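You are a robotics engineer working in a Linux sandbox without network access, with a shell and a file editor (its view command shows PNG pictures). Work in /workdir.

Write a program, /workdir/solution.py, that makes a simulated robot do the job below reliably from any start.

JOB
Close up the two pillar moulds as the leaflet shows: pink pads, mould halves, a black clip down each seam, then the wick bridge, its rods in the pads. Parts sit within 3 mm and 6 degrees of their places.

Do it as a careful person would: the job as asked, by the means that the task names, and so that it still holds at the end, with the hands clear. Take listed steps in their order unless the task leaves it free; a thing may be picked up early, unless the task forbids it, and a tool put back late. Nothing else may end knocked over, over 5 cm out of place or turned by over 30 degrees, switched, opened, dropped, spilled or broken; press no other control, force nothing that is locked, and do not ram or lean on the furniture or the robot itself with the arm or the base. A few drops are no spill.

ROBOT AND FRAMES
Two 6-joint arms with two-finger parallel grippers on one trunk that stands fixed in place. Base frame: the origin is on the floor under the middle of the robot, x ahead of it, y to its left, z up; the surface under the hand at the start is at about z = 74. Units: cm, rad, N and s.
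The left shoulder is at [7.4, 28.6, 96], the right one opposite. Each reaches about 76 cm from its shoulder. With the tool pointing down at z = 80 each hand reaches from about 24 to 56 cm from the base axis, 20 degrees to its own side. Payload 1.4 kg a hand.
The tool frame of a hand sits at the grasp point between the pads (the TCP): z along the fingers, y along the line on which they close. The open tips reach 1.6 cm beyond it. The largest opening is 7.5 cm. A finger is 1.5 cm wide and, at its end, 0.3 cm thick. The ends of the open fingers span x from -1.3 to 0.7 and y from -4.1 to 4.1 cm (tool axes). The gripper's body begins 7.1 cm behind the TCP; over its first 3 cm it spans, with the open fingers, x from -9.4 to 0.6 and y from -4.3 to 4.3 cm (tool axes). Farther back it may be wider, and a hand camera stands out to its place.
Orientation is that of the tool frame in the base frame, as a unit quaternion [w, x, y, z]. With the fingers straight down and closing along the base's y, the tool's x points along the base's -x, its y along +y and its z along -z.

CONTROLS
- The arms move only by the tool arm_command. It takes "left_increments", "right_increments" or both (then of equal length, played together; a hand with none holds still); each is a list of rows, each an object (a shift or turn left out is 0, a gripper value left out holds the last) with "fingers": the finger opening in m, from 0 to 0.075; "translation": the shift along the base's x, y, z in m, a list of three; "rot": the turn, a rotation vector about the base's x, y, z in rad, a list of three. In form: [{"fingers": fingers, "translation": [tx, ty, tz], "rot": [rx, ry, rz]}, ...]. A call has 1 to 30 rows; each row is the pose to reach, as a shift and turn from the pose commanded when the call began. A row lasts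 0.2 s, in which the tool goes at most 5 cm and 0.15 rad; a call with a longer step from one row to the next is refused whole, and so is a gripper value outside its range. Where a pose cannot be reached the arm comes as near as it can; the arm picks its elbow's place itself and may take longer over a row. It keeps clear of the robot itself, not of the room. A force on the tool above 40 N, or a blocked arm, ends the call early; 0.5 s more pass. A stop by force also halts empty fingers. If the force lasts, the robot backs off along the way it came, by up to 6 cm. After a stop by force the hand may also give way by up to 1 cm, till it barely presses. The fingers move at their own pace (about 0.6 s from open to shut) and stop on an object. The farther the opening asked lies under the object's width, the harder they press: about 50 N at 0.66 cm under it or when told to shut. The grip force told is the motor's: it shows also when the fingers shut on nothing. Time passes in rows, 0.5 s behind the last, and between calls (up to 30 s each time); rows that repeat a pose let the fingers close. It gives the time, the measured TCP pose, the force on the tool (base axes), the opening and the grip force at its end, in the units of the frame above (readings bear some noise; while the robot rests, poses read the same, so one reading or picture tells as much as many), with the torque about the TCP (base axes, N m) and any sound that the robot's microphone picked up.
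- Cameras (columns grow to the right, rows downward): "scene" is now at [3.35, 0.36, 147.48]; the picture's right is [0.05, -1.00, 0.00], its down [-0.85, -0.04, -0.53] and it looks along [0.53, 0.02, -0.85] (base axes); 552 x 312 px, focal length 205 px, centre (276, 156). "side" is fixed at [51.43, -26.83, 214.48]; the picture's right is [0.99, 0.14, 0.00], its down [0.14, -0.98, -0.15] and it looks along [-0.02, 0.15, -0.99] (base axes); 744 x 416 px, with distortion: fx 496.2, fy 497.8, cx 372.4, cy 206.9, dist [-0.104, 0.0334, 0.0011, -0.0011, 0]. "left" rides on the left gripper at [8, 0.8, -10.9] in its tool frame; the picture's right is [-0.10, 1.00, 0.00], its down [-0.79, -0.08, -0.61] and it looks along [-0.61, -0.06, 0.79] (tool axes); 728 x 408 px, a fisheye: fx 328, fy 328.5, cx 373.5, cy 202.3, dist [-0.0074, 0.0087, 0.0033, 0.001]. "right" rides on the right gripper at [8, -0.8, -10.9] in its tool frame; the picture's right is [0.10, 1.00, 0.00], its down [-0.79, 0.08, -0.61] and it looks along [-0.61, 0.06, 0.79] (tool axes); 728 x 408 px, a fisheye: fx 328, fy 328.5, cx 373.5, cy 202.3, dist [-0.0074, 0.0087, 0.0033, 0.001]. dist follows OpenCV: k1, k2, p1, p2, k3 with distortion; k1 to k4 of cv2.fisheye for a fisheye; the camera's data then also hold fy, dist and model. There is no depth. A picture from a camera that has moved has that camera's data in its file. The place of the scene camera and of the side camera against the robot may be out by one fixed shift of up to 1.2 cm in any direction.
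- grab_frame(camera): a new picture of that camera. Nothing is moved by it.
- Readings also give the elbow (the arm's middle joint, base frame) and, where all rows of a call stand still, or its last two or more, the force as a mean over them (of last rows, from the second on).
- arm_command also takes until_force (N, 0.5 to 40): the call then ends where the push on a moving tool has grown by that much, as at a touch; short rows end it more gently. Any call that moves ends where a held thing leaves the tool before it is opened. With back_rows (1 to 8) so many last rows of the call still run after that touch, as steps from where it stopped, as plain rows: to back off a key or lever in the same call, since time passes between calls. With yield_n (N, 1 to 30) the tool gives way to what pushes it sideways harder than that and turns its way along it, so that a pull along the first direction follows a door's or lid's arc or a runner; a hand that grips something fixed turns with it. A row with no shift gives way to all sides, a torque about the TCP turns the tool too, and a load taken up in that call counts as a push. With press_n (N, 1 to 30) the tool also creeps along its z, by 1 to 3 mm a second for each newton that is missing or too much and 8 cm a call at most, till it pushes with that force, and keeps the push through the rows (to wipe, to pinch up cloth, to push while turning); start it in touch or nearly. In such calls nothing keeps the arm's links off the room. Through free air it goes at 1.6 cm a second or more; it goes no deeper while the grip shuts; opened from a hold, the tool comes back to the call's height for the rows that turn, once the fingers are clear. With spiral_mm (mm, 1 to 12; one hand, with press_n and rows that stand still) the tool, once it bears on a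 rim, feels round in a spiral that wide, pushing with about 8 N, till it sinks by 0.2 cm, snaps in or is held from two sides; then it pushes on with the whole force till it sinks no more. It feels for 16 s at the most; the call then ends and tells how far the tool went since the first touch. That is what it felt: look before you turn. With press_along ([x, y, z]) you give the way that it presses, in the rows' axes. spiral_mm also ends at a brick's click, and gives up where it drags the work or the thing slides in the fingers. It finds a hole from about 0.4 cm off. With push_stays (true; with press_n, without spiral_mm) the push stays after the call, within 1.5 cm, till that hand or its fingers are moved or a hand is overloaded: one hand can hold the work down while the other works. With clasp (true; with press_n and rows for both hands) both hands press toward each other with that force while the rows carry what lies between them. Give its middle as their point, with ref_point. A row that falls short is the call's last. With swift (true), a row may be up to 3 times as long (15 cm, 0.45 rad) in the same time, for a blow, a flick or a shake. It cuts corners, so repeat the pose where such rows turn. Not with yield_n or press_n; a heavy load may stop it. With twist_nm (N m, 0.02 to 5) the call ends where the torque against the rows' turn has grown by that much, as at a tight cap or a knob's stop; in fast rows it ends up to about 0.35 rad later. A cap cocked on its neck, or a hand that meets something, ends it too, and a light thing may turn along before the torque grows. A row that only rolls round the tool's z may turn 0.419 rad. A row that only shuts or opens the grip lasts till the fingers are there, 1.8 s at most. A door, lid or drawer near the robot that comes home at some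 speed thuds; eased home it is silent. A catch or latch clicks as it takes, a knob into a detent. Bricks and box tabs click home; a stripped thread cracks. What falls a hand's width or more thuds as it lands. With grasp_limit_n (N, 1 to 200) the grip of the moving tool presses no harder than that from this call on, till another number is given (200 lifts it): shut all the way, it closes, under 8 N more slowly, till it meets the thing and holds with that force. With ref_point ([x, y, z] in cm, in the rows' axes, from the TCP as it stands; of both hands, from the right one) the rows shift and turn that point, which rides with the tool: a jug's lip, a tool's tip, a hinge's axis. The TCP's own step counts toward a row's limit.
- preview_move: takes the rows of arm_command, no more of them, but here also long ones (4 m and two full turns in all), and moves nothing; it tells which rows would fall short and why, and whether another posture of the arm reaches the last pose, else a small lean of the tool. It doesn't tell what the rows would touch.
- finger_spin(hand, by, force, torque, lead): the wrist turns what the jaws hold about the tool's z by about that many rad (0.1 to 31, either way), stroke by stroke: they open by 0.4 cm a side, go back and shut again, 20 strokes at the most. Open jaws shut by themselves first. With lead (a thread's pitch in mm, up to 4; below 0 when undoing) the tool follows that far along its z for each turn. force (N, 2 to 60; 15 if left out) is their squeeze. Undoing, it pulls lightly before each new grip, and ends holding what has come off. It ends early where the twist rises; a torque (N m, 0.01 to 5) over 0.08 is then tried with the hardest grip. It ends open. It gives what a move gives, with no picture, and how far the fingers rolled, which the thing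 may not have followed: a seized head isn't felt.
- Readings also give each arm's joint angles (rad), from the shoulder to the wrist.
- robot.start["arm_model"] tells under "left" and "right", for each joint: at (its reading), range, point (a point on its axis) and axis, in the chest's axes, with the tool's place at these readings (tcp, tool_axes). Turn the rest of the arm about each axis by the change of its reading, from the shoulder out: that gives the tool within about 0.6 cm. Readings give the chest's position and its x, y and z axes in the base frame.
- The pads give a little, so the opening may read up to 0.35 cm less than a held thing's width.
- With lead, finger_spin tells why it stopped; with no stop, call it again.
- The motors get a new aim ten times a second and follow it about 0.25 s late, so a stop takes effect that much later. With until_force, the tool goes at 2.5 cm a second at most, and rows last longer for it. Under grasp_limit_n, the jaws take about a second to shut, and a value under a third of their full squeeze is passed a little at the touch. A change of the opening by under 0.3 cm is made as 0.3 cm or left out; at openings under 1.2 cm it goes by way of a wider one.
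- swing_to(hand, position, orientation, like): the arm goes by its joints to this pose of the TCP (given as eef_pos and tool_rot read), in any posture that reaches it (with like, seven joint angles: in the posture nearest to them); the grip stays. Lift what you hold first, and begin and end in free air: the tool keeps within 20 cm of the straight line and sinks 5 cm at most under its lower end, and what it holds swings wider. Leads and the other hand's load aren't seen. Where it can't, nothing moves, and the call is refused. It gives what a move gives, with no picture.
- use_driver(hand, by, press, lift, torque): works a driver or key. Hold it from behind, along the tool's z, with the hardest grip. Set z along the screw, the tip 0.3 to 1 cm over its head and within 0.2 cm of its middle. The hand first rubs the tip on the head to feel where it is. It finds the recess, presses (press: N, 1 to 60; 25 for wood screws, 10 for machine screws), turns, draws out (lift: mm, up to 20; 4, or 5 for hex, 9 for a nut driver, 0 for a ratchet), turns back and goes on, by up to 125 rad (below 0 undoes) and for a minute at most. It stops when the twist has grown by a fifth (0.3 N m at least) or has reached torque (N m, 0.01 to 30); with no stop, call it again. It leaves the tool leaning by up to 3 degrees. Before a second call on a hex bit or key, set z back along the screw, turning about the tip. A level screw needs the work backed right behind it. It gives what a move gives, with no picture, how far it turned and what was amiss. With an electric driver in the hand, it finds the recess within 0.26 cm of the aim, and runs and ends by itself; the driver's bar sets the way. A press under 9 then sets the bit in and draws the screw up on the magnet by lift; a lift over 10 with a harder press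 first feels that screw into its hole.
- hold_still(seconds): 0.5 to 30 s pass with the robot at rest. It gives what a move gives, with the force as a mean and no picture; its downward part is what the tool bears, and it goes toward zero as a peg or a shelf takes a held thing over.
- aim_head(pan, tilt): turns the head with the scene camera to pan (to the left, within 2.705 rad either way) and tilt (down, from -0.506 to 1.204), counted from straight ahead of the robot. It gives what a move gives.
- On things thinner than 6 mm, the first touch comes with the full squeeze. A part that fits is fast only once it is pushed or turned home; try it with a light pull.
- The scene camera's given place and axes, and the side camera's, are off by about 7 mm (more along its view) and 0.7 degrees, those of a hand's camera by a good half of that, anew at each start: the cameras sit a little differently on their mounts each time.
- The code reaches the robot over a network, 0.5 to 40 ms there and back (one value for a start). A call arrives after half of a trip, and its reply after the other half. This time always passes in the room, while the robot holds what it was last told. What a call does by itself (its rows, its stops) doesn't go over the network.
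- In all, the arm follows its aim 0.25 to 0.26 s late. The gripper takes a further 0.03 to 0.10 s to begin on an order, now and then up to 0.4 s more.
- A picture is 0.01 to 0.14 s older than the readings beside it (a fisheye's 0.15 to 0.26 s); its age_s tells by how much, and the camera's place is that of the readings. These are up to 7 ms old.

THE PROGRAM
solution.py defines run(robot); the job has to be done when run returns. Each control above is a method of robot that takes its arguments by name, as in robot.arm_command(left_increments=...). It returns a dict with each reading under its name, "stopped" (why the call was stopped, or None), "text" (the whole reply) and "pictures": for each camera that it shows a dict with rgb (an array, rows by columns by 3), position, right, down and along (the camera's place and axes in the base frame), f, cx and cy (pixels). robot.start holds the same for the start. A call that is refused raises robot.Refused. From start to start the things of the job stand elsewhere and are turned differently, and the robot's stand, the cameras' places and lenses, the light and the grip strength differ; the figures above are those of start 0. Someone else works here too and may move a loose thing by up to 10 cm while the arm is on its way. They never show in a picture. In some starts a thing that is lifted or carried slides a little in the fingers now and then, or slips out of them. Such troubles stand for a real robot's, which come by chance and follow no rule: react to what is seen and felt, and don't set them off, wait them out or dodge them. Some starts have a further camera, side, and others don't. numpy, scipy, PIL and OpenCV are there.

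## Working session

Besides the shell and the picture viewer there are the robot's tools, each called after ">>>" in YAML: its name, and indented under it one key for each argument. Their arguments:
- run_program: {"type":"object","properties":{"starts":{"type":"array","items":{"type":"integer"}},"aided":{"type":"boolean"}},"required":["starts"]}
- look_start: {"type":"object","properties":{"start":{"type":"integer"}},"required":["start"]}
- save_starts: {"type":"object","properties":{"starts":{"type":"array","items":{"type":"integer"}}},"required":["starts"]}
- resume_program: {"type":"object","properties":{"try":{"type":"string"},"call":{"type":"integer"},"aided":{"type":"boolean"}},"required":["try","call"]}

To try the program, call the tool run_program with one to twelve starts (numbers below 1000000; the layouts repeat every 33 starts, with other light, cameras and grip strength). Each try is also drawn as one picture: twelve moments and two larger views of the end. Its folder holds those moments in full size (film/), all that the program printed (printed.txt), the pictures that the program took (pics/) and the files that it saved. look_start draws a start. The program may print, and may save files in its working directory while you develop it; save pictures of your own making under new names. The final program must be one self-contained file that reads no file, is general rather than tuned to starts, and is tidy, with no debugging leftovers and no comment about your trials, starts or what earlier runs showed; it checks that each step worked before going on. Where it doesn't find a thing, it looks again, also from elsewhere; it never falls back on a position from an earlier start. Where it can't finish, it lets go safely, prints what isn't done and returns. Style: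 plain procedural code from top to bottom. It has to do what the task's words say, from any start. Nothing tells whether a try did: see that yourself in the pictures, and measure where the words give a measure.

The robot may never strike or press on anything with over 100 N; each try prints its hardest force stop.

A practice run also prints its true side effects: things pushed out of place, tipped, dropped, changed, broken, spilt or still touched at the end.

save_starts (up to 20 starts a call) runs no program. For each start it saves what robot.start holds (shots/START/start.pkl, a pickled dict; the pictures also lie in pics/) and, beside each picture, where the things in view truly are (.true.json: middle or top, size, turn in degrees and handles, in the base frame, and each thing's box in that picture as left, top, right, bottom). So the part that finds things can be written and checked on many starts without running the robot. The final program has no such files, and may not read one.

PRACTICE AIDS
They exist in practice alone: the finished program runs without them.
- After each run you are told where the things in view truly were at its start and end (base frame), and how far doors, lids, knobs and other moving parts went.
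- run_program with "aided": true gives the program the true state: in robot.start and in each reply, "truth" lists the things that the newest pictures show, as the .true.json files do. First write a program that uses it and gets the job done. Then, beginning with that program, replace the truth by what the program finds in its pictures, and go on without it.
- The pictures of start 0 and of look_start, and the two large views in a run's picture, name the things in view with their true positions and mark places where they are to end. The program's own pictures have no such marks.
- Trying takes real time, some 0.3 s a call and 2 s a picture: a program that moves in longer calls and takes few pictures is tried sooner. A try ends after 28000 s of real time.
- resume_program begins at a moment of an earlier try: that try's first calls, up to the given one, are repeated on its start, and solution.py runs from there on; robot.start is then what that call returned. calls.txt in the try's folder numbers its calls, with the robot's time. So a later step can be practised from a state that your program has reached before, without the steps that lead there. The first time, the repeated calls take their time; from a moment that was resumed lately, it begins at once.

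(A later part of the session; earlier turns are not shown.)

```bash
cd /workdir && ls dev dev/src && cat dev/src/1_geometry.py dev/src/2_shapes.py
```

```text
dev:
ba.pkl
ba.py
ba_run.py
fing.pkl
fing.py
lay.py
lv.py
mont.py
src
t.py
x1.py
x_base.py

dev/src:
1_geometry.py
2_shapes.py
3_bodies.py
4_vision.py
"""Close up the two pillar moulds: pads, rear halves, front halves, seam clips, wick bridge.

Every part has a shape model. The edges of these models are fitted to each picture, and one
Kalman filter keeps the poses of all parts together with the error of each hand's readings.
A part is gripped so that the arm can both pick it up and seat it, and is steered into its
seat by the hand's camera. Units are cm and rad; a pose is a 4 x 4 matrix.
"""
import functools
import itertools
import time

import cv2
import numpy as np
from scipy.linalg import block_diag
from scipy.spatial.transform import Rotation

TABLE = 74.0
X, Y, Z = np.eye(3)
DEG = np.pi / 180


# ---------------------------------------------------------------- poses

def pose(position=(0, 0, 0), turn=(0, 0, 0)):
    """The pose with this position and rotation vector."""
    T = np.eye(4)
    T[:3, :3] = cv2.Rodrigues(np.array(turn, float))[0]
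    T[:3, 3] = position
    return T


def pose_from_axes(position, x, y, z):
    """The pose with this position and, as nearly as can be, these axes."""
    left, _, right = np.linalg.svd(np.column_stack([x, y, z]))
    T = pose(position)
    T[:3, :3] = left @ right
    return T


def inverse(T):
    return np.linalg.inv(T)


def apply(T, points):
    return np.asarray(points, float) @ T[:3, :3].T + T[:3, 3]


def nudged(T, step):
    """T shifted by step[:3] and turned about its own origin by step[3:]."""
    moved = pose(turn=step[3:]) @ T
    moved[:3, 3] = T[:3, 3] + step[:3]
    return moved


def step_between(start, end):
    """The step that nudges start onto end."""
    turn = Rotation.from_matrix(end[:3, :3] @ start[:3, :3].T).as_rotvec()
    return np.r_[end[:3, 3] - start[:3, 3], turn]


def apart(start, end):
    """Distance and angle between two poses."""
    step = step_between(start, end)
    return np.linalg.norm(step[:3]), np.linalg.norm(step[3:])


def turned_about(T, pivot, turn):
    return pose(pivot, turn) @ pose(-np.asarray(pivot)) @ T


def raised(T, height):
    return pose(Z * height) @ T


def unit(vectors):
    return vectors / (np.linalg.norm(vectors, axis=-1, keepdims=True) + 1e-12)


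# ---------------------------------------------------------------- arm kinematics

SIDE = {"left": 1, "right": -1}
SHOULDER = {hand: np.array([6.0, 30.0 * side, 96.0]) for hand, side in SIDE.items()}
SHOULDER_OUT, UPPER_ARM, WRIST_LINK = 2.0, 26.4, 7.4
FOREARM, FOREARM_BEND = np.hypot(24.5, 6.0), np.arctan2(6.0, 24.5)
WRIST_TO_TCP = np.array([4.4, 0.0, 16.63])
JOINT_LOW = np.array([-2.0, -1.536, 0.035, -1.536, -1.536, -2.059])
JOINT_HIGH = np.array([2.0, 2.059, 3.054, 1.536, 1.536, 2.059])


def tool_pose(hand, joints):
    """The tool's pose for heading, shoulder, elbow, wrist pitch, wrist yaw and roll."""
    heading, shoulder, elbow, pitch, yaw, roll = joints
    slopes = np.array([shoulder, shoulder + elbow - FOREARM_BEND, shoulder + elbow + pitch])
    links = np.array([UPPER_ARM, FOREARM, WRIST_LINK])
    wrist = pose([SHOULDER_OUT + links @ np.sin(slopes), 0, links @ np.cos(slopes)], Y * slopes[2])
    return (pose(SHOULDER[hand], Z * heading) @ wrist @ pose(turn=X * yaw) @ pose(turn=Z * roll)
            @ pose(WRIST_TO_TCP))


def solve_arm(hand, poses):
    """Joints for one tool pose or many, and the room left to the arm's limits (below 0: out of reach)."""
    R = poses[..., :3, :3]
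    wrist = poses[..., :3, 3] - R @ WRIST_TO_TCP - SHOULDER[hand]
    heading = np.arctan2(wrist[..., 1], wrist[..., 0])
    cos, sin = np.cos(heading)[..., None], np.sin(heading)[..., None]
    outward = cos * R[..., 0, :] + sin * R[..., 1, :]
    across = cos * R[..., 1, :] - sin * R[..., 0, :]
    slope = np.arctan2(outward[..., 2], R[..., 2, 2]) % (2 * np.pi)
    out = np.hypot(wrist[..., 0], wrist[..., 1]) - SHOULDER_OUT - WRIST_LINK * np.sin(slope)
    up = wrist[..., 2] - WRIST_LINK * np.cos(slope)
    span = np.hypot(out, up)
    bend = np.arccos(np.clip((span ** 2 - UPPER_ARM ** 2 - FOREARM ** 2) / (2 * UPPER_ARM * FOREARM), -1, 1))
    shoulder = np.arctan2(out, up) - np.arctan2(FOREARM * np.sin(bend), UPPER_ARM + FOREARM * np.cos(bend))
    elbow = bend + FOREARM_BEND
    joints = np.stack([heading, shoulder, elbow, slope - shoulder - elbow,
                       -np.arcsin(np.clip(across[..., 2], -1, 1)),
                       np.arctan2(across[..., 0], across[..., 1])], -1)
    room = np.minimum(joints - JOINT_LOW, JOINT_HIGH - joints).min(-1) - 0.025
    return joints, np.minimum(room, (UPPER_ARM + FOREARM - 0.25 - span) / 20)


# ---------------------------------------------------------------- shapes of the parts

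TEAL, ORANGE, PINK, WOOD, DARK, UNMODELLED, BACKGROUND = range(7)
PLATE_TOP, LEDGE, RIM_TOP = 1.0, 1.6, 2.4
PAD_HEIGHT, HALF_HEIGHT, CLIP_HEIGHT, CLIP_CAP, ROD_LENGTH = 2.5, 9.0, 4.4, 0.2, 9.0
WALL, FLANGE_END, CLIP_OUT = 0.3, 4.7, 4.8
SOCKET_X = {6: -6.8, 4: 6.8}     # the moulds go by their number of sides
APOTHEM = {6: 2.2, 4: 2.0}
MOULD_COLOUR = {6: TEAL, 4: ORANGE}
BRIDGE_IN_BLOCK = 0.6
# Sections of a finger from its root to its tip: z, back x, front x, thickness.
FINGER = np.array([[-7.1, -7.0, 0.9, 2.35], [-5.28, -5.7, 0.88, 2.15], [-1.2, -2.6, 0.65, 0.72],
                   [0.0, -1.6, 0.72, 0.46], [1.6, -0.25, 0.69, 0.16]])


def half_ring(sides, apothem, gap=0.0):
    """Corners of the y > gap half of a regular polygon, from +x round to -x."""
    angles = np.arange(sides // 2 + 1) * 2 * np.pi / sides
    corners = apothem / np.cos(np.pi / sides) * np.c_[np.cos(angles), np.sin(angles)]
    corners[0] += (corners[1] - corners[0]) * gap / corners[1, 1]
    corners[-1] = corners[0] * [-1, 1]
    return corners


def swept(rails, ends=True):
    """Quads between neighbouring rails, each rail being a flat line and its height."""
    grid = np.array([np.c_[line, np.full(len(line), z)] for line, z in rails])
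    quads = [[a[i], a[i + 1], b[i + 1], b[i]]
             for a, b in zip(grid, np.roll(grid, -1, 0)) for i in range(grid.shape[1] - 1)]
    return np.array(quads + ([grid[:, 0], grid[::-1, -1]] if ends else []))


def wall(outer, inner, bottom, top, ends=True):
    return swept([(outer, bottom), (outer, top), (inner, top), (inner, bottom)], ends)


def box(x0, x1, y0, y1, z0, z1):
    return wall([[x1, y0], [x1, y1]], [[x0, y0], [x0, y1]], z0, z1)


def with_twin(quads):
    return np.r_[quads, quads * [-1, -1, 1]]


def face_normals(quads):
    return unit(np.cross(quads[:, 2] - quads[:, 0], quads[:, 3] - quads[:, 1]))


def edge_marks(quads, colours):
    """Points along the sharp edges of a shape, with the direction and number of each one's edge."""
    normals, edges, marks = face_normals(quads), {}, [np.zeros((0, 7))]
    for face in np.flatnonzero(colours != UNMODELLED):
        corners = [tuple(corner) for corner in np.round(quads[face], 3)]
        for ends in zip(corners, corners[1:] + corners[:1]):
            edges.setdefault(tuple(sorted(ends)), []).append(face)
    for number, (ends, faces) in enumerate(edges.items()):
        start, end = np.array(ends)
        length = np.linalg.norm(end - start)
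        if length > 0.35 and (len(faces) == 1 or normals[faces[0]] @ normals[faces[1]] < 0.9):
            count, along = max(1, int((length - 0.2) / 0.25)), (end - start) / length
            offsets = 0.1 + (length - 0.2) * (np.arange(count) + 0.5) / count
            marks.append(np.c_[start + offsets[:, None] * along, np.tile(np.r_[along, number], (count, 1))])
    return np.concatenate(marks)


def surface_points(quads, spacing):
    """Points spread over the faces of a shape, for keeping clear of it."""
    points = []
    for a, b, c, d in quads:
        u = np.linspace(0, 1, 2 + int(np.linalg.norm(b - a) / spacing))[:, None, None]
        v = np.linspace(0, 1, 2 + int(np.linalg.norm(d - a) / spacing))[None, :, None]
        points.append(((a + (b - a) * u) * (1 - v) + (d + (c - d) * u) * v).reshape(-1, 3))
    points = np.concatenate(points)
    return points[np.unique(np.round(points / 0.25), axis=0, return_index=True)[1]]


def make_shape(*pieces):
    """A shape from pairs of quads and their colour."""
    quads = np.concatenate([piece for piece, _ in pieces])
    colours = np.concatenate([np.full(len(piece), colour) for piece, colour in pieces])
    corners = np.unique(np.round(quads.reshape(-1, 3), 3), axis=0)
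    low, high = corners.min(0), corners.max(0)
    return {"quads": quads, "colours": colours, "normals": face_normals(quads), "corners": corners,
            "marks": edge_marks(quads, colours), "middle": (low + high) / 2, "half size": (high - low) / 2,
            "radius": np.linalg.norm(corners - (low + high) / 2, axis=1).max()}


def base_shape():
    pieces = [(box(-13.5, 13.5, -5.5, 5.5, 0, PLATE_TOP), DARK)]
    for sides, inner in APOTHEM.items():
        ledge = wall(half_ring(sides, inner + 0.98), half_ring(sides, inner + 0.05), PLATE_TOP, LEDGE, False)
        rim = wall(half_ring(sides, inner + 0.97, 0.41), half_ring(sides, inner + 0.4, 0.41), LEDGE, RIM_TOP)
        pieces += [(with_twin(ledge) + X * SOCKET_X[sides], DARK),
                   (with_twin(rim) + X * SOCKET_X[sides], MOULD_COLOUR[sides])]
    return make_shape(*pieces)


def pad_shape(sides):
    size = APOTHEM[sides] - 0.05
    section = [(size, 0), (size, PAD_HEIGHT - 0.2), (size - 0.15, PAD_HEIGHT), (0.63, PAD_HEIGHT), (0.02, 0)]
    return make_shape((with_twin(swept([(half_ring(sides, r), z) for r, z in section], False)), PINK))


def half_shape(sides):
    bead = np.array([[FLANGE_END, 0.48], [FLANGE_END - 0.39, 0.48], [FLANGE_END - 0.4, WALL - 0.02]])
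    seam = bead * [1, 0]
    outer = np.r_[bead, half_ring(sides, APOTHEM[sides] + WALL - 0.02, WALL - 0.02), bead[::-1] * [-1, 1]]
    inner = np.r_[seam, half_ring(sides, APOTHEM[sides]), seam[::-1] * [-1, 1]]
    return make_shape((wall(outer, inner, 0, HALF_HEIGHT), MOULD_COLOUR[sides]))


def clip_shape():
    """A channel that is open towards -x and closed at the top."""
    outer = [[-1, -0.94], [1, -0.94], [1, 0.94], [-1, 0.94]]
    inner = [[-1, -0.4], [0, -0.4], [0, 0.4], [-1, 0.4]]
    cap = box(-1, 0, -0.4, 0.4, CLIP_HEIGHT - CLIP_CAP, CLIP_HEIGHT)
    return make_shape((wall(outer, inner, 0, CLIP_HEIGHT), DARK), (cap, DARK))


def bridge_pieces(lift):
    bar = box(-12.4, 12.4, -0.79, 0.79, ROD_LENGTH, ROD_LENGTH + 1.3)
    rods = with_twin(box(6.65, 6.95, -0.15, 0.15, 0, ROD_LENGTH))
    return (bar + Z * lift, WOOD), (rods + Z * lift, UNMODELLED)


@functools.lru_cache(maxsize=None)
def gripper_shape(opening):
    rails = [([[back, 0], [front, 0], [front, thick], [back, thick], [back, 0]], z)
             for z, back, front, thick in FINGER]
    sides = swept(rails, False)[:-4] + Y * opening / 2
    root, blade = sides[:4], np.r_[sides[4:], sides[None, -4:, 3]]
    reach = opening / 2 + 2.6
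    return make_shape((blade, DARK), (blade[:, ::-1] * [1, -1, 1], DARK),
                      (root, UNMODELLED), (root[:, ::-1] * [1, -1, 1], UNMODELLED),
                      (box(-9.4, 1.0, -reach, reach, -8.0, -6.6), UNMODELLED),
                      (box(-9.4, 0.8, -4.7, 4.7, -20.0, -7.5), UNMODELLED))


BLOCK = (box(-8.8, 8.8, -2.8, 2.8, 0, 4), WOOD)
SHAPES = {"base": base_shape(), "pad6": pad_shape(6), "pad4": pad_shape(4),
          "half6": half_shape(6), "half4": half_shape(4), "clip": clip_shape(),
          "unread clip": make_shape((box(-0.97, 0.97, -0.97, 0.97, 0, CLIP_HEIGHT), DARK)),
          "bridge": make_shape(*bridge_pieces(0)), "block": make_shape(BLOCK),
          "loaded block": make_shape(BLOCK, *bridge_pieces(BRIDGE_IN_BLOCK)),
          "robot stand": make_shape((box(-8, 17.8, -45, 45, 81, 85.3), UNMODELLED))}
CLOUDS = {kind: surface_points(shape["quads"], 3.0 if kind == "robot stand" else 0.9)
          for kind, shape in SHAPES.items()}
```

```bash
cd /workdir && cat dev/src/3_bodies.py dev/src/4_vision.py
```

```text
# ---------------------------------------------------------------- what is known of the world
# A body is a thing, a camera mount or a pair of fingers. Its pose "T" counts from its parent,
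# or from its "reading" if it has none. WORLD["cov"] is the joint covariance of all these poses.

WORLD = {}


def spread(across, height, tilt, turn):
    """Covariance of a pose from its deviations in cm and degrees."""
    return np.diag(np.array([across, across, height, tilt * DEG, tilt * DEG, turn * DEG]) ** 2)


def add_body(kind, T, cov, parent=None, **notes):
    body = {"kind": kind, "number": len(WORLD["bodies"]), "T": T, "parent": parent, "reading": np.eye(4),
            "state": "fixed", "seen": 0, "agrees": 0.0, **notes}
    WORLD["bodies"].append(body)
    WORLD["cov"] = block_diag(WORLD["cov"], cov)
    return body


def rows_of(bodies):
    return np.concatenate([6 * body["number"] + np.arange(6) for body in bodies])


def cov_of(bodies):
    return WORLD["cov"][np.ix_(rows_of(bodies), rows_of(bodies))]


def loosen(body, cov):
    """Allow for the body having moved a little."""
    WORLD["cov"][np.ix_(rows_of([body]), rows_of([body]))] += cov


def relocate(body, world_pose, cov, parent=None):
    """Forget where the body was and begin anew from this pose."""
    body["T"] = world_pose if parent is None else inverse(place(parent)) @ world_pose
    body["parent"] = parent
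    WORLD["cov"][rows_of([body])] = 0
    WORLD["cov"][:, rows_of([body])] = 0
    loosen(body, cov)


def frame_of(body):
    return body["reading"] if body["parent"] is None else place(body["parent"])


def place(body):
    return frame_of(body) @ body["T"]


def rides_on(body, carrier):
    return body is carrier or (body["parent"] is not None and rides_on(body["parent"], carrier))


def shape_of(body):
    if body["kind"] == "fingers":
        return gripper_shape(round(body["opening"] * 25) / 25)
    return SHAPES.get(body["kind"])


def middle_of(body):
    return apply(place(body), shape_of(body)["middle"])


def solids():
    """The bodies that have a shape and a known place."""
    return [body for body in WORLD["bodies"] if body["state"] != "lost" and shape_of(body)]


def things(*states):
    return [body for body in WORLD["bodies"] if body["state"] in states]


def on_support(kind, T, level=TABLE):
    """T moved up or down till the thing rests on this level."""
    return raised(T, level - apply(T, SHAPES[kind]["corners"])[:, 2].min())


# ---------------------------------------------------------------- pictures

def soft(value, width):
    """A smooth step from 0 to 1 where the value passes 0."""
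    return np.clip(0.5 + value * np.float32(0.2 / width), 0, 1)


def make_view(picture, eye, mount):
    """A picture with, for each pixel, how well it fits each colour. The table top is the white card."""
    rgb = np.asarray(picture["rgb"], np.float32)
    logs = np.log(cv2.GaussianBlur(rgb, (0, 0), 0.7) + 4)
    some = logs[::4, ::4].reshape(-1, 3)
    some = some[(abs(some[:, 0] - some[:, 1] - 0.1) < 0.09) & (abs(some[:, 1] - some[:, 2] - 0.16) < 0.08)]
    if len(some) > 400:
        some = some[some[:, 1] > np.percentile(some[:, 1], 90) - 0.35]
        some = some[some[:, 1] - some[:, 2] > np.percentile(some[:, 1] - some[:, 2], 80) - 0.06]
        eye["white"] = np.median(some, 0)
    red, green, blue = cv2.split(logs - eye["white"])
    a, b, light = red - green, green - blue, np.maximum(np.maximum(red, green), blue)
    colours = [soft(-a - 0.35, 0.07) * soft(0.24 - abs(b + 0.13), 0.03),
               soft(a - 0.27, 0.03) * soft(b - 0.1, 0.05) * soft(b - a + 0.25, 0.03),
               soft(a - b - 0.45, 0.08) * soft(a + 0.8 * b, 0.03) * soft(-b - 0.1 * a, 0.02),
               soft(a + b - 0.24, 0.04) * soft(0.28 - a, 0.02) * soft(0.15 - abs(b - a - 0.09), 0.02),
               soft(-light - 0.42, 0.08) * soft(a + 0.33, 0.06) * soft(0.17 - a, 0.04)
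               * np.maximum(soft(-light - 0.8, 0.08), soft(-a - b - 0.08, 0.03))]
    linear = cv2.GaussianBlur((rgb / np.exp(eye["white"])) ** 2, (0, 0), 0.5)
    return {"picture": picture, "eye": eye, "mount": mount, "colours": colours, "linear": linear,
            "tint": (a, b, light), "size": np.array(rgb.shape[1::-1])}


def camera_of(view):
    return place(view["eye"]) @ view["mount"]


def lens(view, points):
    """Pixels of points given in the camera's axes."""
    picture = view["picture"]
    if picture.get("model") == "fisheye":
        off_axis = np.hypot(points[..., 0], points[..., 1]) + 1e-9
        angle = np.arctan2(off_axis, points[..., 2])
        scale = angle * np.polyval(np.r_[picture["dist"][::-1], 1], angle ** 2) / off_axis
    else:
        scale = 1 / np.maximum(points[..., 2], 1e-3)
    focal = np.array([picture["f"], picture.get("fy", picture["f"])])
    return points[..., :2] * scale[..., None] * focal + [picture["cx"], picture["cy"]]


def project(view, points):
    return lens(view, apply(inverse(camera_of(view)), points))


def on_level(view, pixels, level):
    """Where the rays through these pixels meet a level; far away if they never do."""
    picture, camera = view["picture"], camera_of(view)
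    flat = (np.asarray(pixels, float) - [picture["cx"], picture["cy"]]) / picture["f"]
    depth = np.ones(flat.shape[:-1] + (1,))
    if picture.get("model") == "fisheye":
        bent = np.linalg.norm(flat, axis=-1, keepdims=True) + 1e-9
        depth = bent / np.tan(bent / np.polyval(np.r_[picture["dist"][::-1], 1], bent ** 2))
    rays = np.concatenate([flat, depth], -1) @ camera[:3, :3].T
    return camera[:3, 3] + rays * (level - camera[2, 3]) / np.minimum(rays[..., 2:], -1e-3)


def in_picture(view, pixels, border=4):
    inside = ((pixels > border) & (pixels < view["size"] - 1 - border)).all(-1)
    if view["picture"].get("model") == "fisheye":
        inside &= np.linalg.norm(pixels - view["size"] / 2, axis=-1) < 0.47 * view["size"][0]
    return inside


def pixels_per_cm(view, point):
    return view["picture"]["f"] / np.linalg.norm(point - camera_of(view)[:3, 3], axis=-1)


def sample(image, pixels, how=cv2.INTER_LINEAR):
    return cv2.remap(image, pixels.astype(np.float32), None, how, borderMode=cv2.BORDER_REPLICATE)


def sample_colours(view, colours, pixels):
    """How well each row of pixels fits the colour given for that row."""
    fits = np.zeros(pixels.shape[:2], np.float32)
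    for colour in set(colours):
        fits[colours == colour] = sample(view["colours"][colour], pixels[colours == colour])
    return fits


# ---------------------------------------------------------------- fitting the shapes to a picture

def cast(view, rays):
    """Depth, colour and normal of the first face that each ray from the camera meets."""
    depth, colour, normal = np.full(len(rays), 1e4), np.full(len(rays), BACKGROUND), np.zeros((len(rays), 3))
    to_camera = inverse(camera_of(view))
    for body in solids():
        shape, T = shape_of(body), to_camera @ place(body)
        middle = apply(T, shape["middle"])
        gap = middle @ middle - shape["radius"] ** 2
        near = np.flatnonzero(rays @ middle > np.sqrt(gap)) if gap > 0 else np.arange(len(rays))
        if not len(near):
            continue
        quads, normals = apply(T, shape["quads"]), shape["normals"] @ T[:3, :3].T
        offsets = (normals * quads[:, 0]).sum(1)
        facing = np.flatnonzero(offsets < 0)
        if not len(facing):
            continue
        fences = np.cross(quads[facing], np.roll(quads[facing], -1, 1))
        inside = np.ones((len(near), len(facing)), bool)
        for side in range(4):
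            inside &= rays[near] @ fences[:, side].T <= 0
        ray, face = np.nonzero(inside)
        ray, face = near[ray], facing[face]
        reach = offsets[face] / np.minimum((rays[ray] * normals[face]).sum(1), -1e-9)
        np.minimum.at(depth, ray, reach)
        first = reach <= depth[ray]
        colour[ray[first]], normal[ray[first]] = shape["colours"][face[first]], normals[face[first]]
    return depth, colour, normal


def pick_rows(table, rows):
    return {name: column[rows] for name, column in table.items()}


def visible_marks(view, bodies):
    """The edge marks of these bodies that the picture should show, with the colours on either side."""
    to_camera, focal, parts = inverse(camera_of(view)), view["picture"]["f"], [np.zeros((0, 11))]
    for body in bodies:
        T, marks = to_camera @ place(body), shape_of(body)["marks"]
        marks = marks[::int(np.ceil(6 / pixels_per_cm(view, middle_of(body))))]
        parts.append(np.c_[marks[:, :3], apply(T, marks[:, :3]), marks[:, 3:6] @ T[:3, :3].T,
                           marks[:, 6] + 1000 * body["number"], np.full(len(marks), body["number"])])
    rows = np.concatenate(parts)
    rows = rows[in_picture(view, lens(view, rows[:, 3:6]))
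                & (np.linalg.norm(np.cross(unit(rows[:, 3:6]), rows[:, 6:9]), axis=1) > 0.25)]
    points, along = rows[:, 3:6], rows[:, 6:9]
    rays, distance, pixels = unit(points), np.linalg.norm(points, axis=1), lens(view, points)
    sideways = unit(np.cross(rays, along)) / focal
    beside = np.concatenate([unit(rays + sideways * offset) for offset in (-2.2, -0.3, 0.3, 2.2)])
    depth, colour, normal = cast(view, beside)
    depth, colour, normal = depth.reshape(4, -1), colour.reshape(4, -1), normal.reshape(4, -1, 3)
    outline = colour[1] != colour[2]
    alone = (abs(normal[0] - normal[1]).sum(1) < 0.1) & (abs(normal[3] - normal[2]).sum(1) < 0.1)
    crease = alone & ((normal[1] * normal[2]).sum(1) < 0.9)
    usable = ((abs(np.minimum(depth[1], depth[2]) - distance) < 0.2 + distance / focal) & (outline | crease)
              & (colour[0] == colour[1]) & (colour[3] == colour[2]) & (colour != UNMODELLED).all(0))
    across = unit((lens(view, points + along * 0.01) - pixels)[:, ::-1] * [1, -1])
    across *= np.sign((across * (lens(view, rays + sideways) - pixels)).sum(1))[:, None]
    return pick_rows({"local": rows[:, :3], "edge": rows[:, 9].astype(int), "owner": rows[:, 10].astype(int),
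                      "across": across, "before": colour[1], "after": colour[2], "outline": outline,
                      "noise": np.hypot(np.where(alone & outline, 0.3, 0.5), 0.015 * focal / distance)}, usable)


def mark_points(marks):
    points = np.zeros_like(marks["local"])
    for number in set(marks["owner"]):
        own = marks["owner"] == number
        points[own] = apply(place(WORLD["bodies"][number]), marks["local"][own])
    return points


def pixel_motion(view, marks, bodies):
    """The marks' pixels, and how they move when each of these bodies is nudged."""
    points = mark_points(marks)
    pixels = project(view, points)
    slope = np.stack([(project(view, points + 1e-3 * axis) - pixels) * 1e3 for axis in (X, Y, Z)], 2)
    motion = np.zeros((len(points), 2, 6 * len(bodies)))
    for column, body in enumerate(bodies):
        riders = np.array([rides_on(other, body) for other in WORLD["bodies"]])
        share = riders[marks["owner"]].astype(float) - (body is view["eye"])
        moved, axes = share != 0, frame_of(body)[:3, :3]
        shift = slope[moved] * share[moved, None, None]
        turn = np.cross((points[moved] - place(body)[:3, 3])[:, None], shift)
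        motion[moved, :, 6 * column:6 * column + 6] = np.concatenate([shift @ axes, turn @ axes], 2)
    return pixels, motion


def find_edges(view, marks, pixels, reach):
    """For each mark, how far across it lies the nearest strong edge of the right colours, and if any does."""
    reach = np.broadcast_to(reach, len(pixels))[:, None]
    steps = np.arange(-np.ceil(reach.max()) - 2.5, np.ceil(reach.max()) + 2.6, 0.5)
    line = pixels[:, None] + steps[:, None] * marks["across"][:, None]
    along = marks["across"][:, None, ::-1] * [0.7, -0.7]
    profile = sum(sample(view["linear"], line + side * along, cv2.INTER_CUBIC) for side in (-1, 1)) / 2
    level = np.sqrt(np.maximum((profile[:, 5:-3] + profile[:, 3:-5]).sum(2) / 6, 0.02))
    change = np.linalg.norm(profile[:, 5:-3] - profile[:, 3:-5], axis=2)
    fits = []
    for own, other in ((marks["before"], marks["after"]), (marks["after"], marks["before"])):
        fit = sample_colours(view, np.where(own == BACKGROUND, other, own), line)
        fits.append(np.where(own[:, None] == BACKGROUND, 1 - fit, fit))
    gate, steps, rows = fits[0][:, :-8] * fits[1][:, 8:], steps[4:-4], np.arange(len(pixels))
    peak = (change >= np.roll(change, 1, 1)) & (change > np.roll(change, -1, 1)) & (abs(steps) <= reach)
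    score = change / level * gate * (gate > 0.2) * peak * np.exp(-0.7 * (steps / reach) ** 2)
    best = score.argmax(1).clip(1, len(steps) - 2)
    low, top, high = change[rows, best - 1], change[rows, best], change[rows, best + 1]
    offset = steps[best] + 0.25 * (low - high) / np.minimum(low - 2 * top + high, -1e-6)
    found = (score[rows, best] > 0.045) & (marks["outline"] | (reach[:, 0] < 4))
    return np.where(found, offset, 0), found


def rough_fit(view, marks, body):
    """Try many poses of one body within its uncertainty and keep the one whose outlines part the colours best."""
    pixels, motion = pixel_motion(view, marks, [body])
    rows = np.flatnonzero(marks["outline"] & motion.any((1, 2)))
    if len(rows) < 12:
        return
    rows = rows[::1 + len(rows) // 300]
    marks, pixels = pick_rows(marks, rows), pixels[rows]
    root = np.linalg.cholesky(cov_of([body]))
    motion = (motion[rows] @ root).astype(np.float32)
    blur = np.median(np.linalg.norm(motion, axis=(1, 2)))
    colour = np.minimum(marks["before"], marks["after"])
    inward = (marks["across"] * np.where(marks["after"] == colour, 1, -1)[:, None])[:, None]
    weight = np.bincount(marks["owner"])[marks["owner"]] ** -0.5
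    dice, best, scatter, width = np.random.default_rng(0), np.zeros(6), np.eye(6) * 1.5, blur / 3
    while width > 1.2:
        tries = np.r_[[best], dice.multivariate_normal(best, scatter, 700)]
        spots = pixels[:, None] + (motion @ tries.T.astype(np.float32)).transpose(0, 2, 1)
        depth = inward * dice.uniform(1.5, 1.5 + width, (len(rows), 1, 1))
        parted = sample_colours(view, colour, spots + depth) * (1 - sample_colours(view, colour, spots - depth))
        score = weight @ parted / weight.sum() - 0.003 * (tries ** 2).sum(1)
        good = tries[np.argsort(-score)[:25]]
        best, scatter, width = good[0], 0.7 * np.cov(good.T) + 0.05 * scatter, width * 0.6
    body["T"] = nudged(body["T"], root @ best)


def fine_fit(view, marks, bodies, expected, cov, reaches):
    """Move the bodies till the marks lie on the picture's edges. Returns their new covariance."""
    if not len(marks["owner"]):
        return cov
    prior = np.linalg.inv(cov)
    share = np.minimum(1, 2 / np.bincount(marks["edge"])[marks["edge"]])
    for most in reaches:
        pixels, motion = pixel_motion(view, marks, bodies)
        slope = (motion * marks["across"][:, :, None]).sum(1)
        reach = np.clip(3 * np.sqrt(((slope @ cov) * slope).sum(1)), 2, most)
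        offset, found = find_edges(view, marks, pixels, reach)
        pull = prior @ np.concatenate([step_between(body["T"], T) for body, T in zip(bodies, expected)])
        noise, left = np.maximum(marks["noise"], reach / 7), offset
        for tolerance in (0.7, 0.4, 0.3):
            weight = found * share / noise ** 2 / (1 + (left / (tolerance * reach)) ** 2) ** 2
            information = prior + slope.T @ (slope * weight[:, None])
            step = np.linalg.solve(information, pull + slope.T @ (weight * offset))
            left = offset - slope @ step
        for body, own in zip(bodies, step.reshape(-1, 6)):
            body["T"] = nudged(body["T"], own)
    cov = np.linalg.inv(information)
    return (cov + cov.T) / 2


def grade(view, marks, bodies):
    """Note for each body how many outline marks are in view and what share of them lie on edges."""
    good = np.zeros(len(marks["owner"]))
    if len(good):
        offset, found = find_edges(view, marks, project(view, mark_points(marks)), 2.5)
        good = found * np.exp(-0.5 * (offset / (0.6 + marks["noise"])) ** 2)
    for body in bodies:
        own = marks["owner"] == body["number"]
        body["seen"] = int((own & marks["outline"]).sum())
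        body["agrees"] = good[own & marks["outline"]].sum() / max(body["seen"], 1)
        body["creases"] = good[own & ~marks["outline"]].sum() / ((own & ~marks["outline"]).sum() + 5)
```

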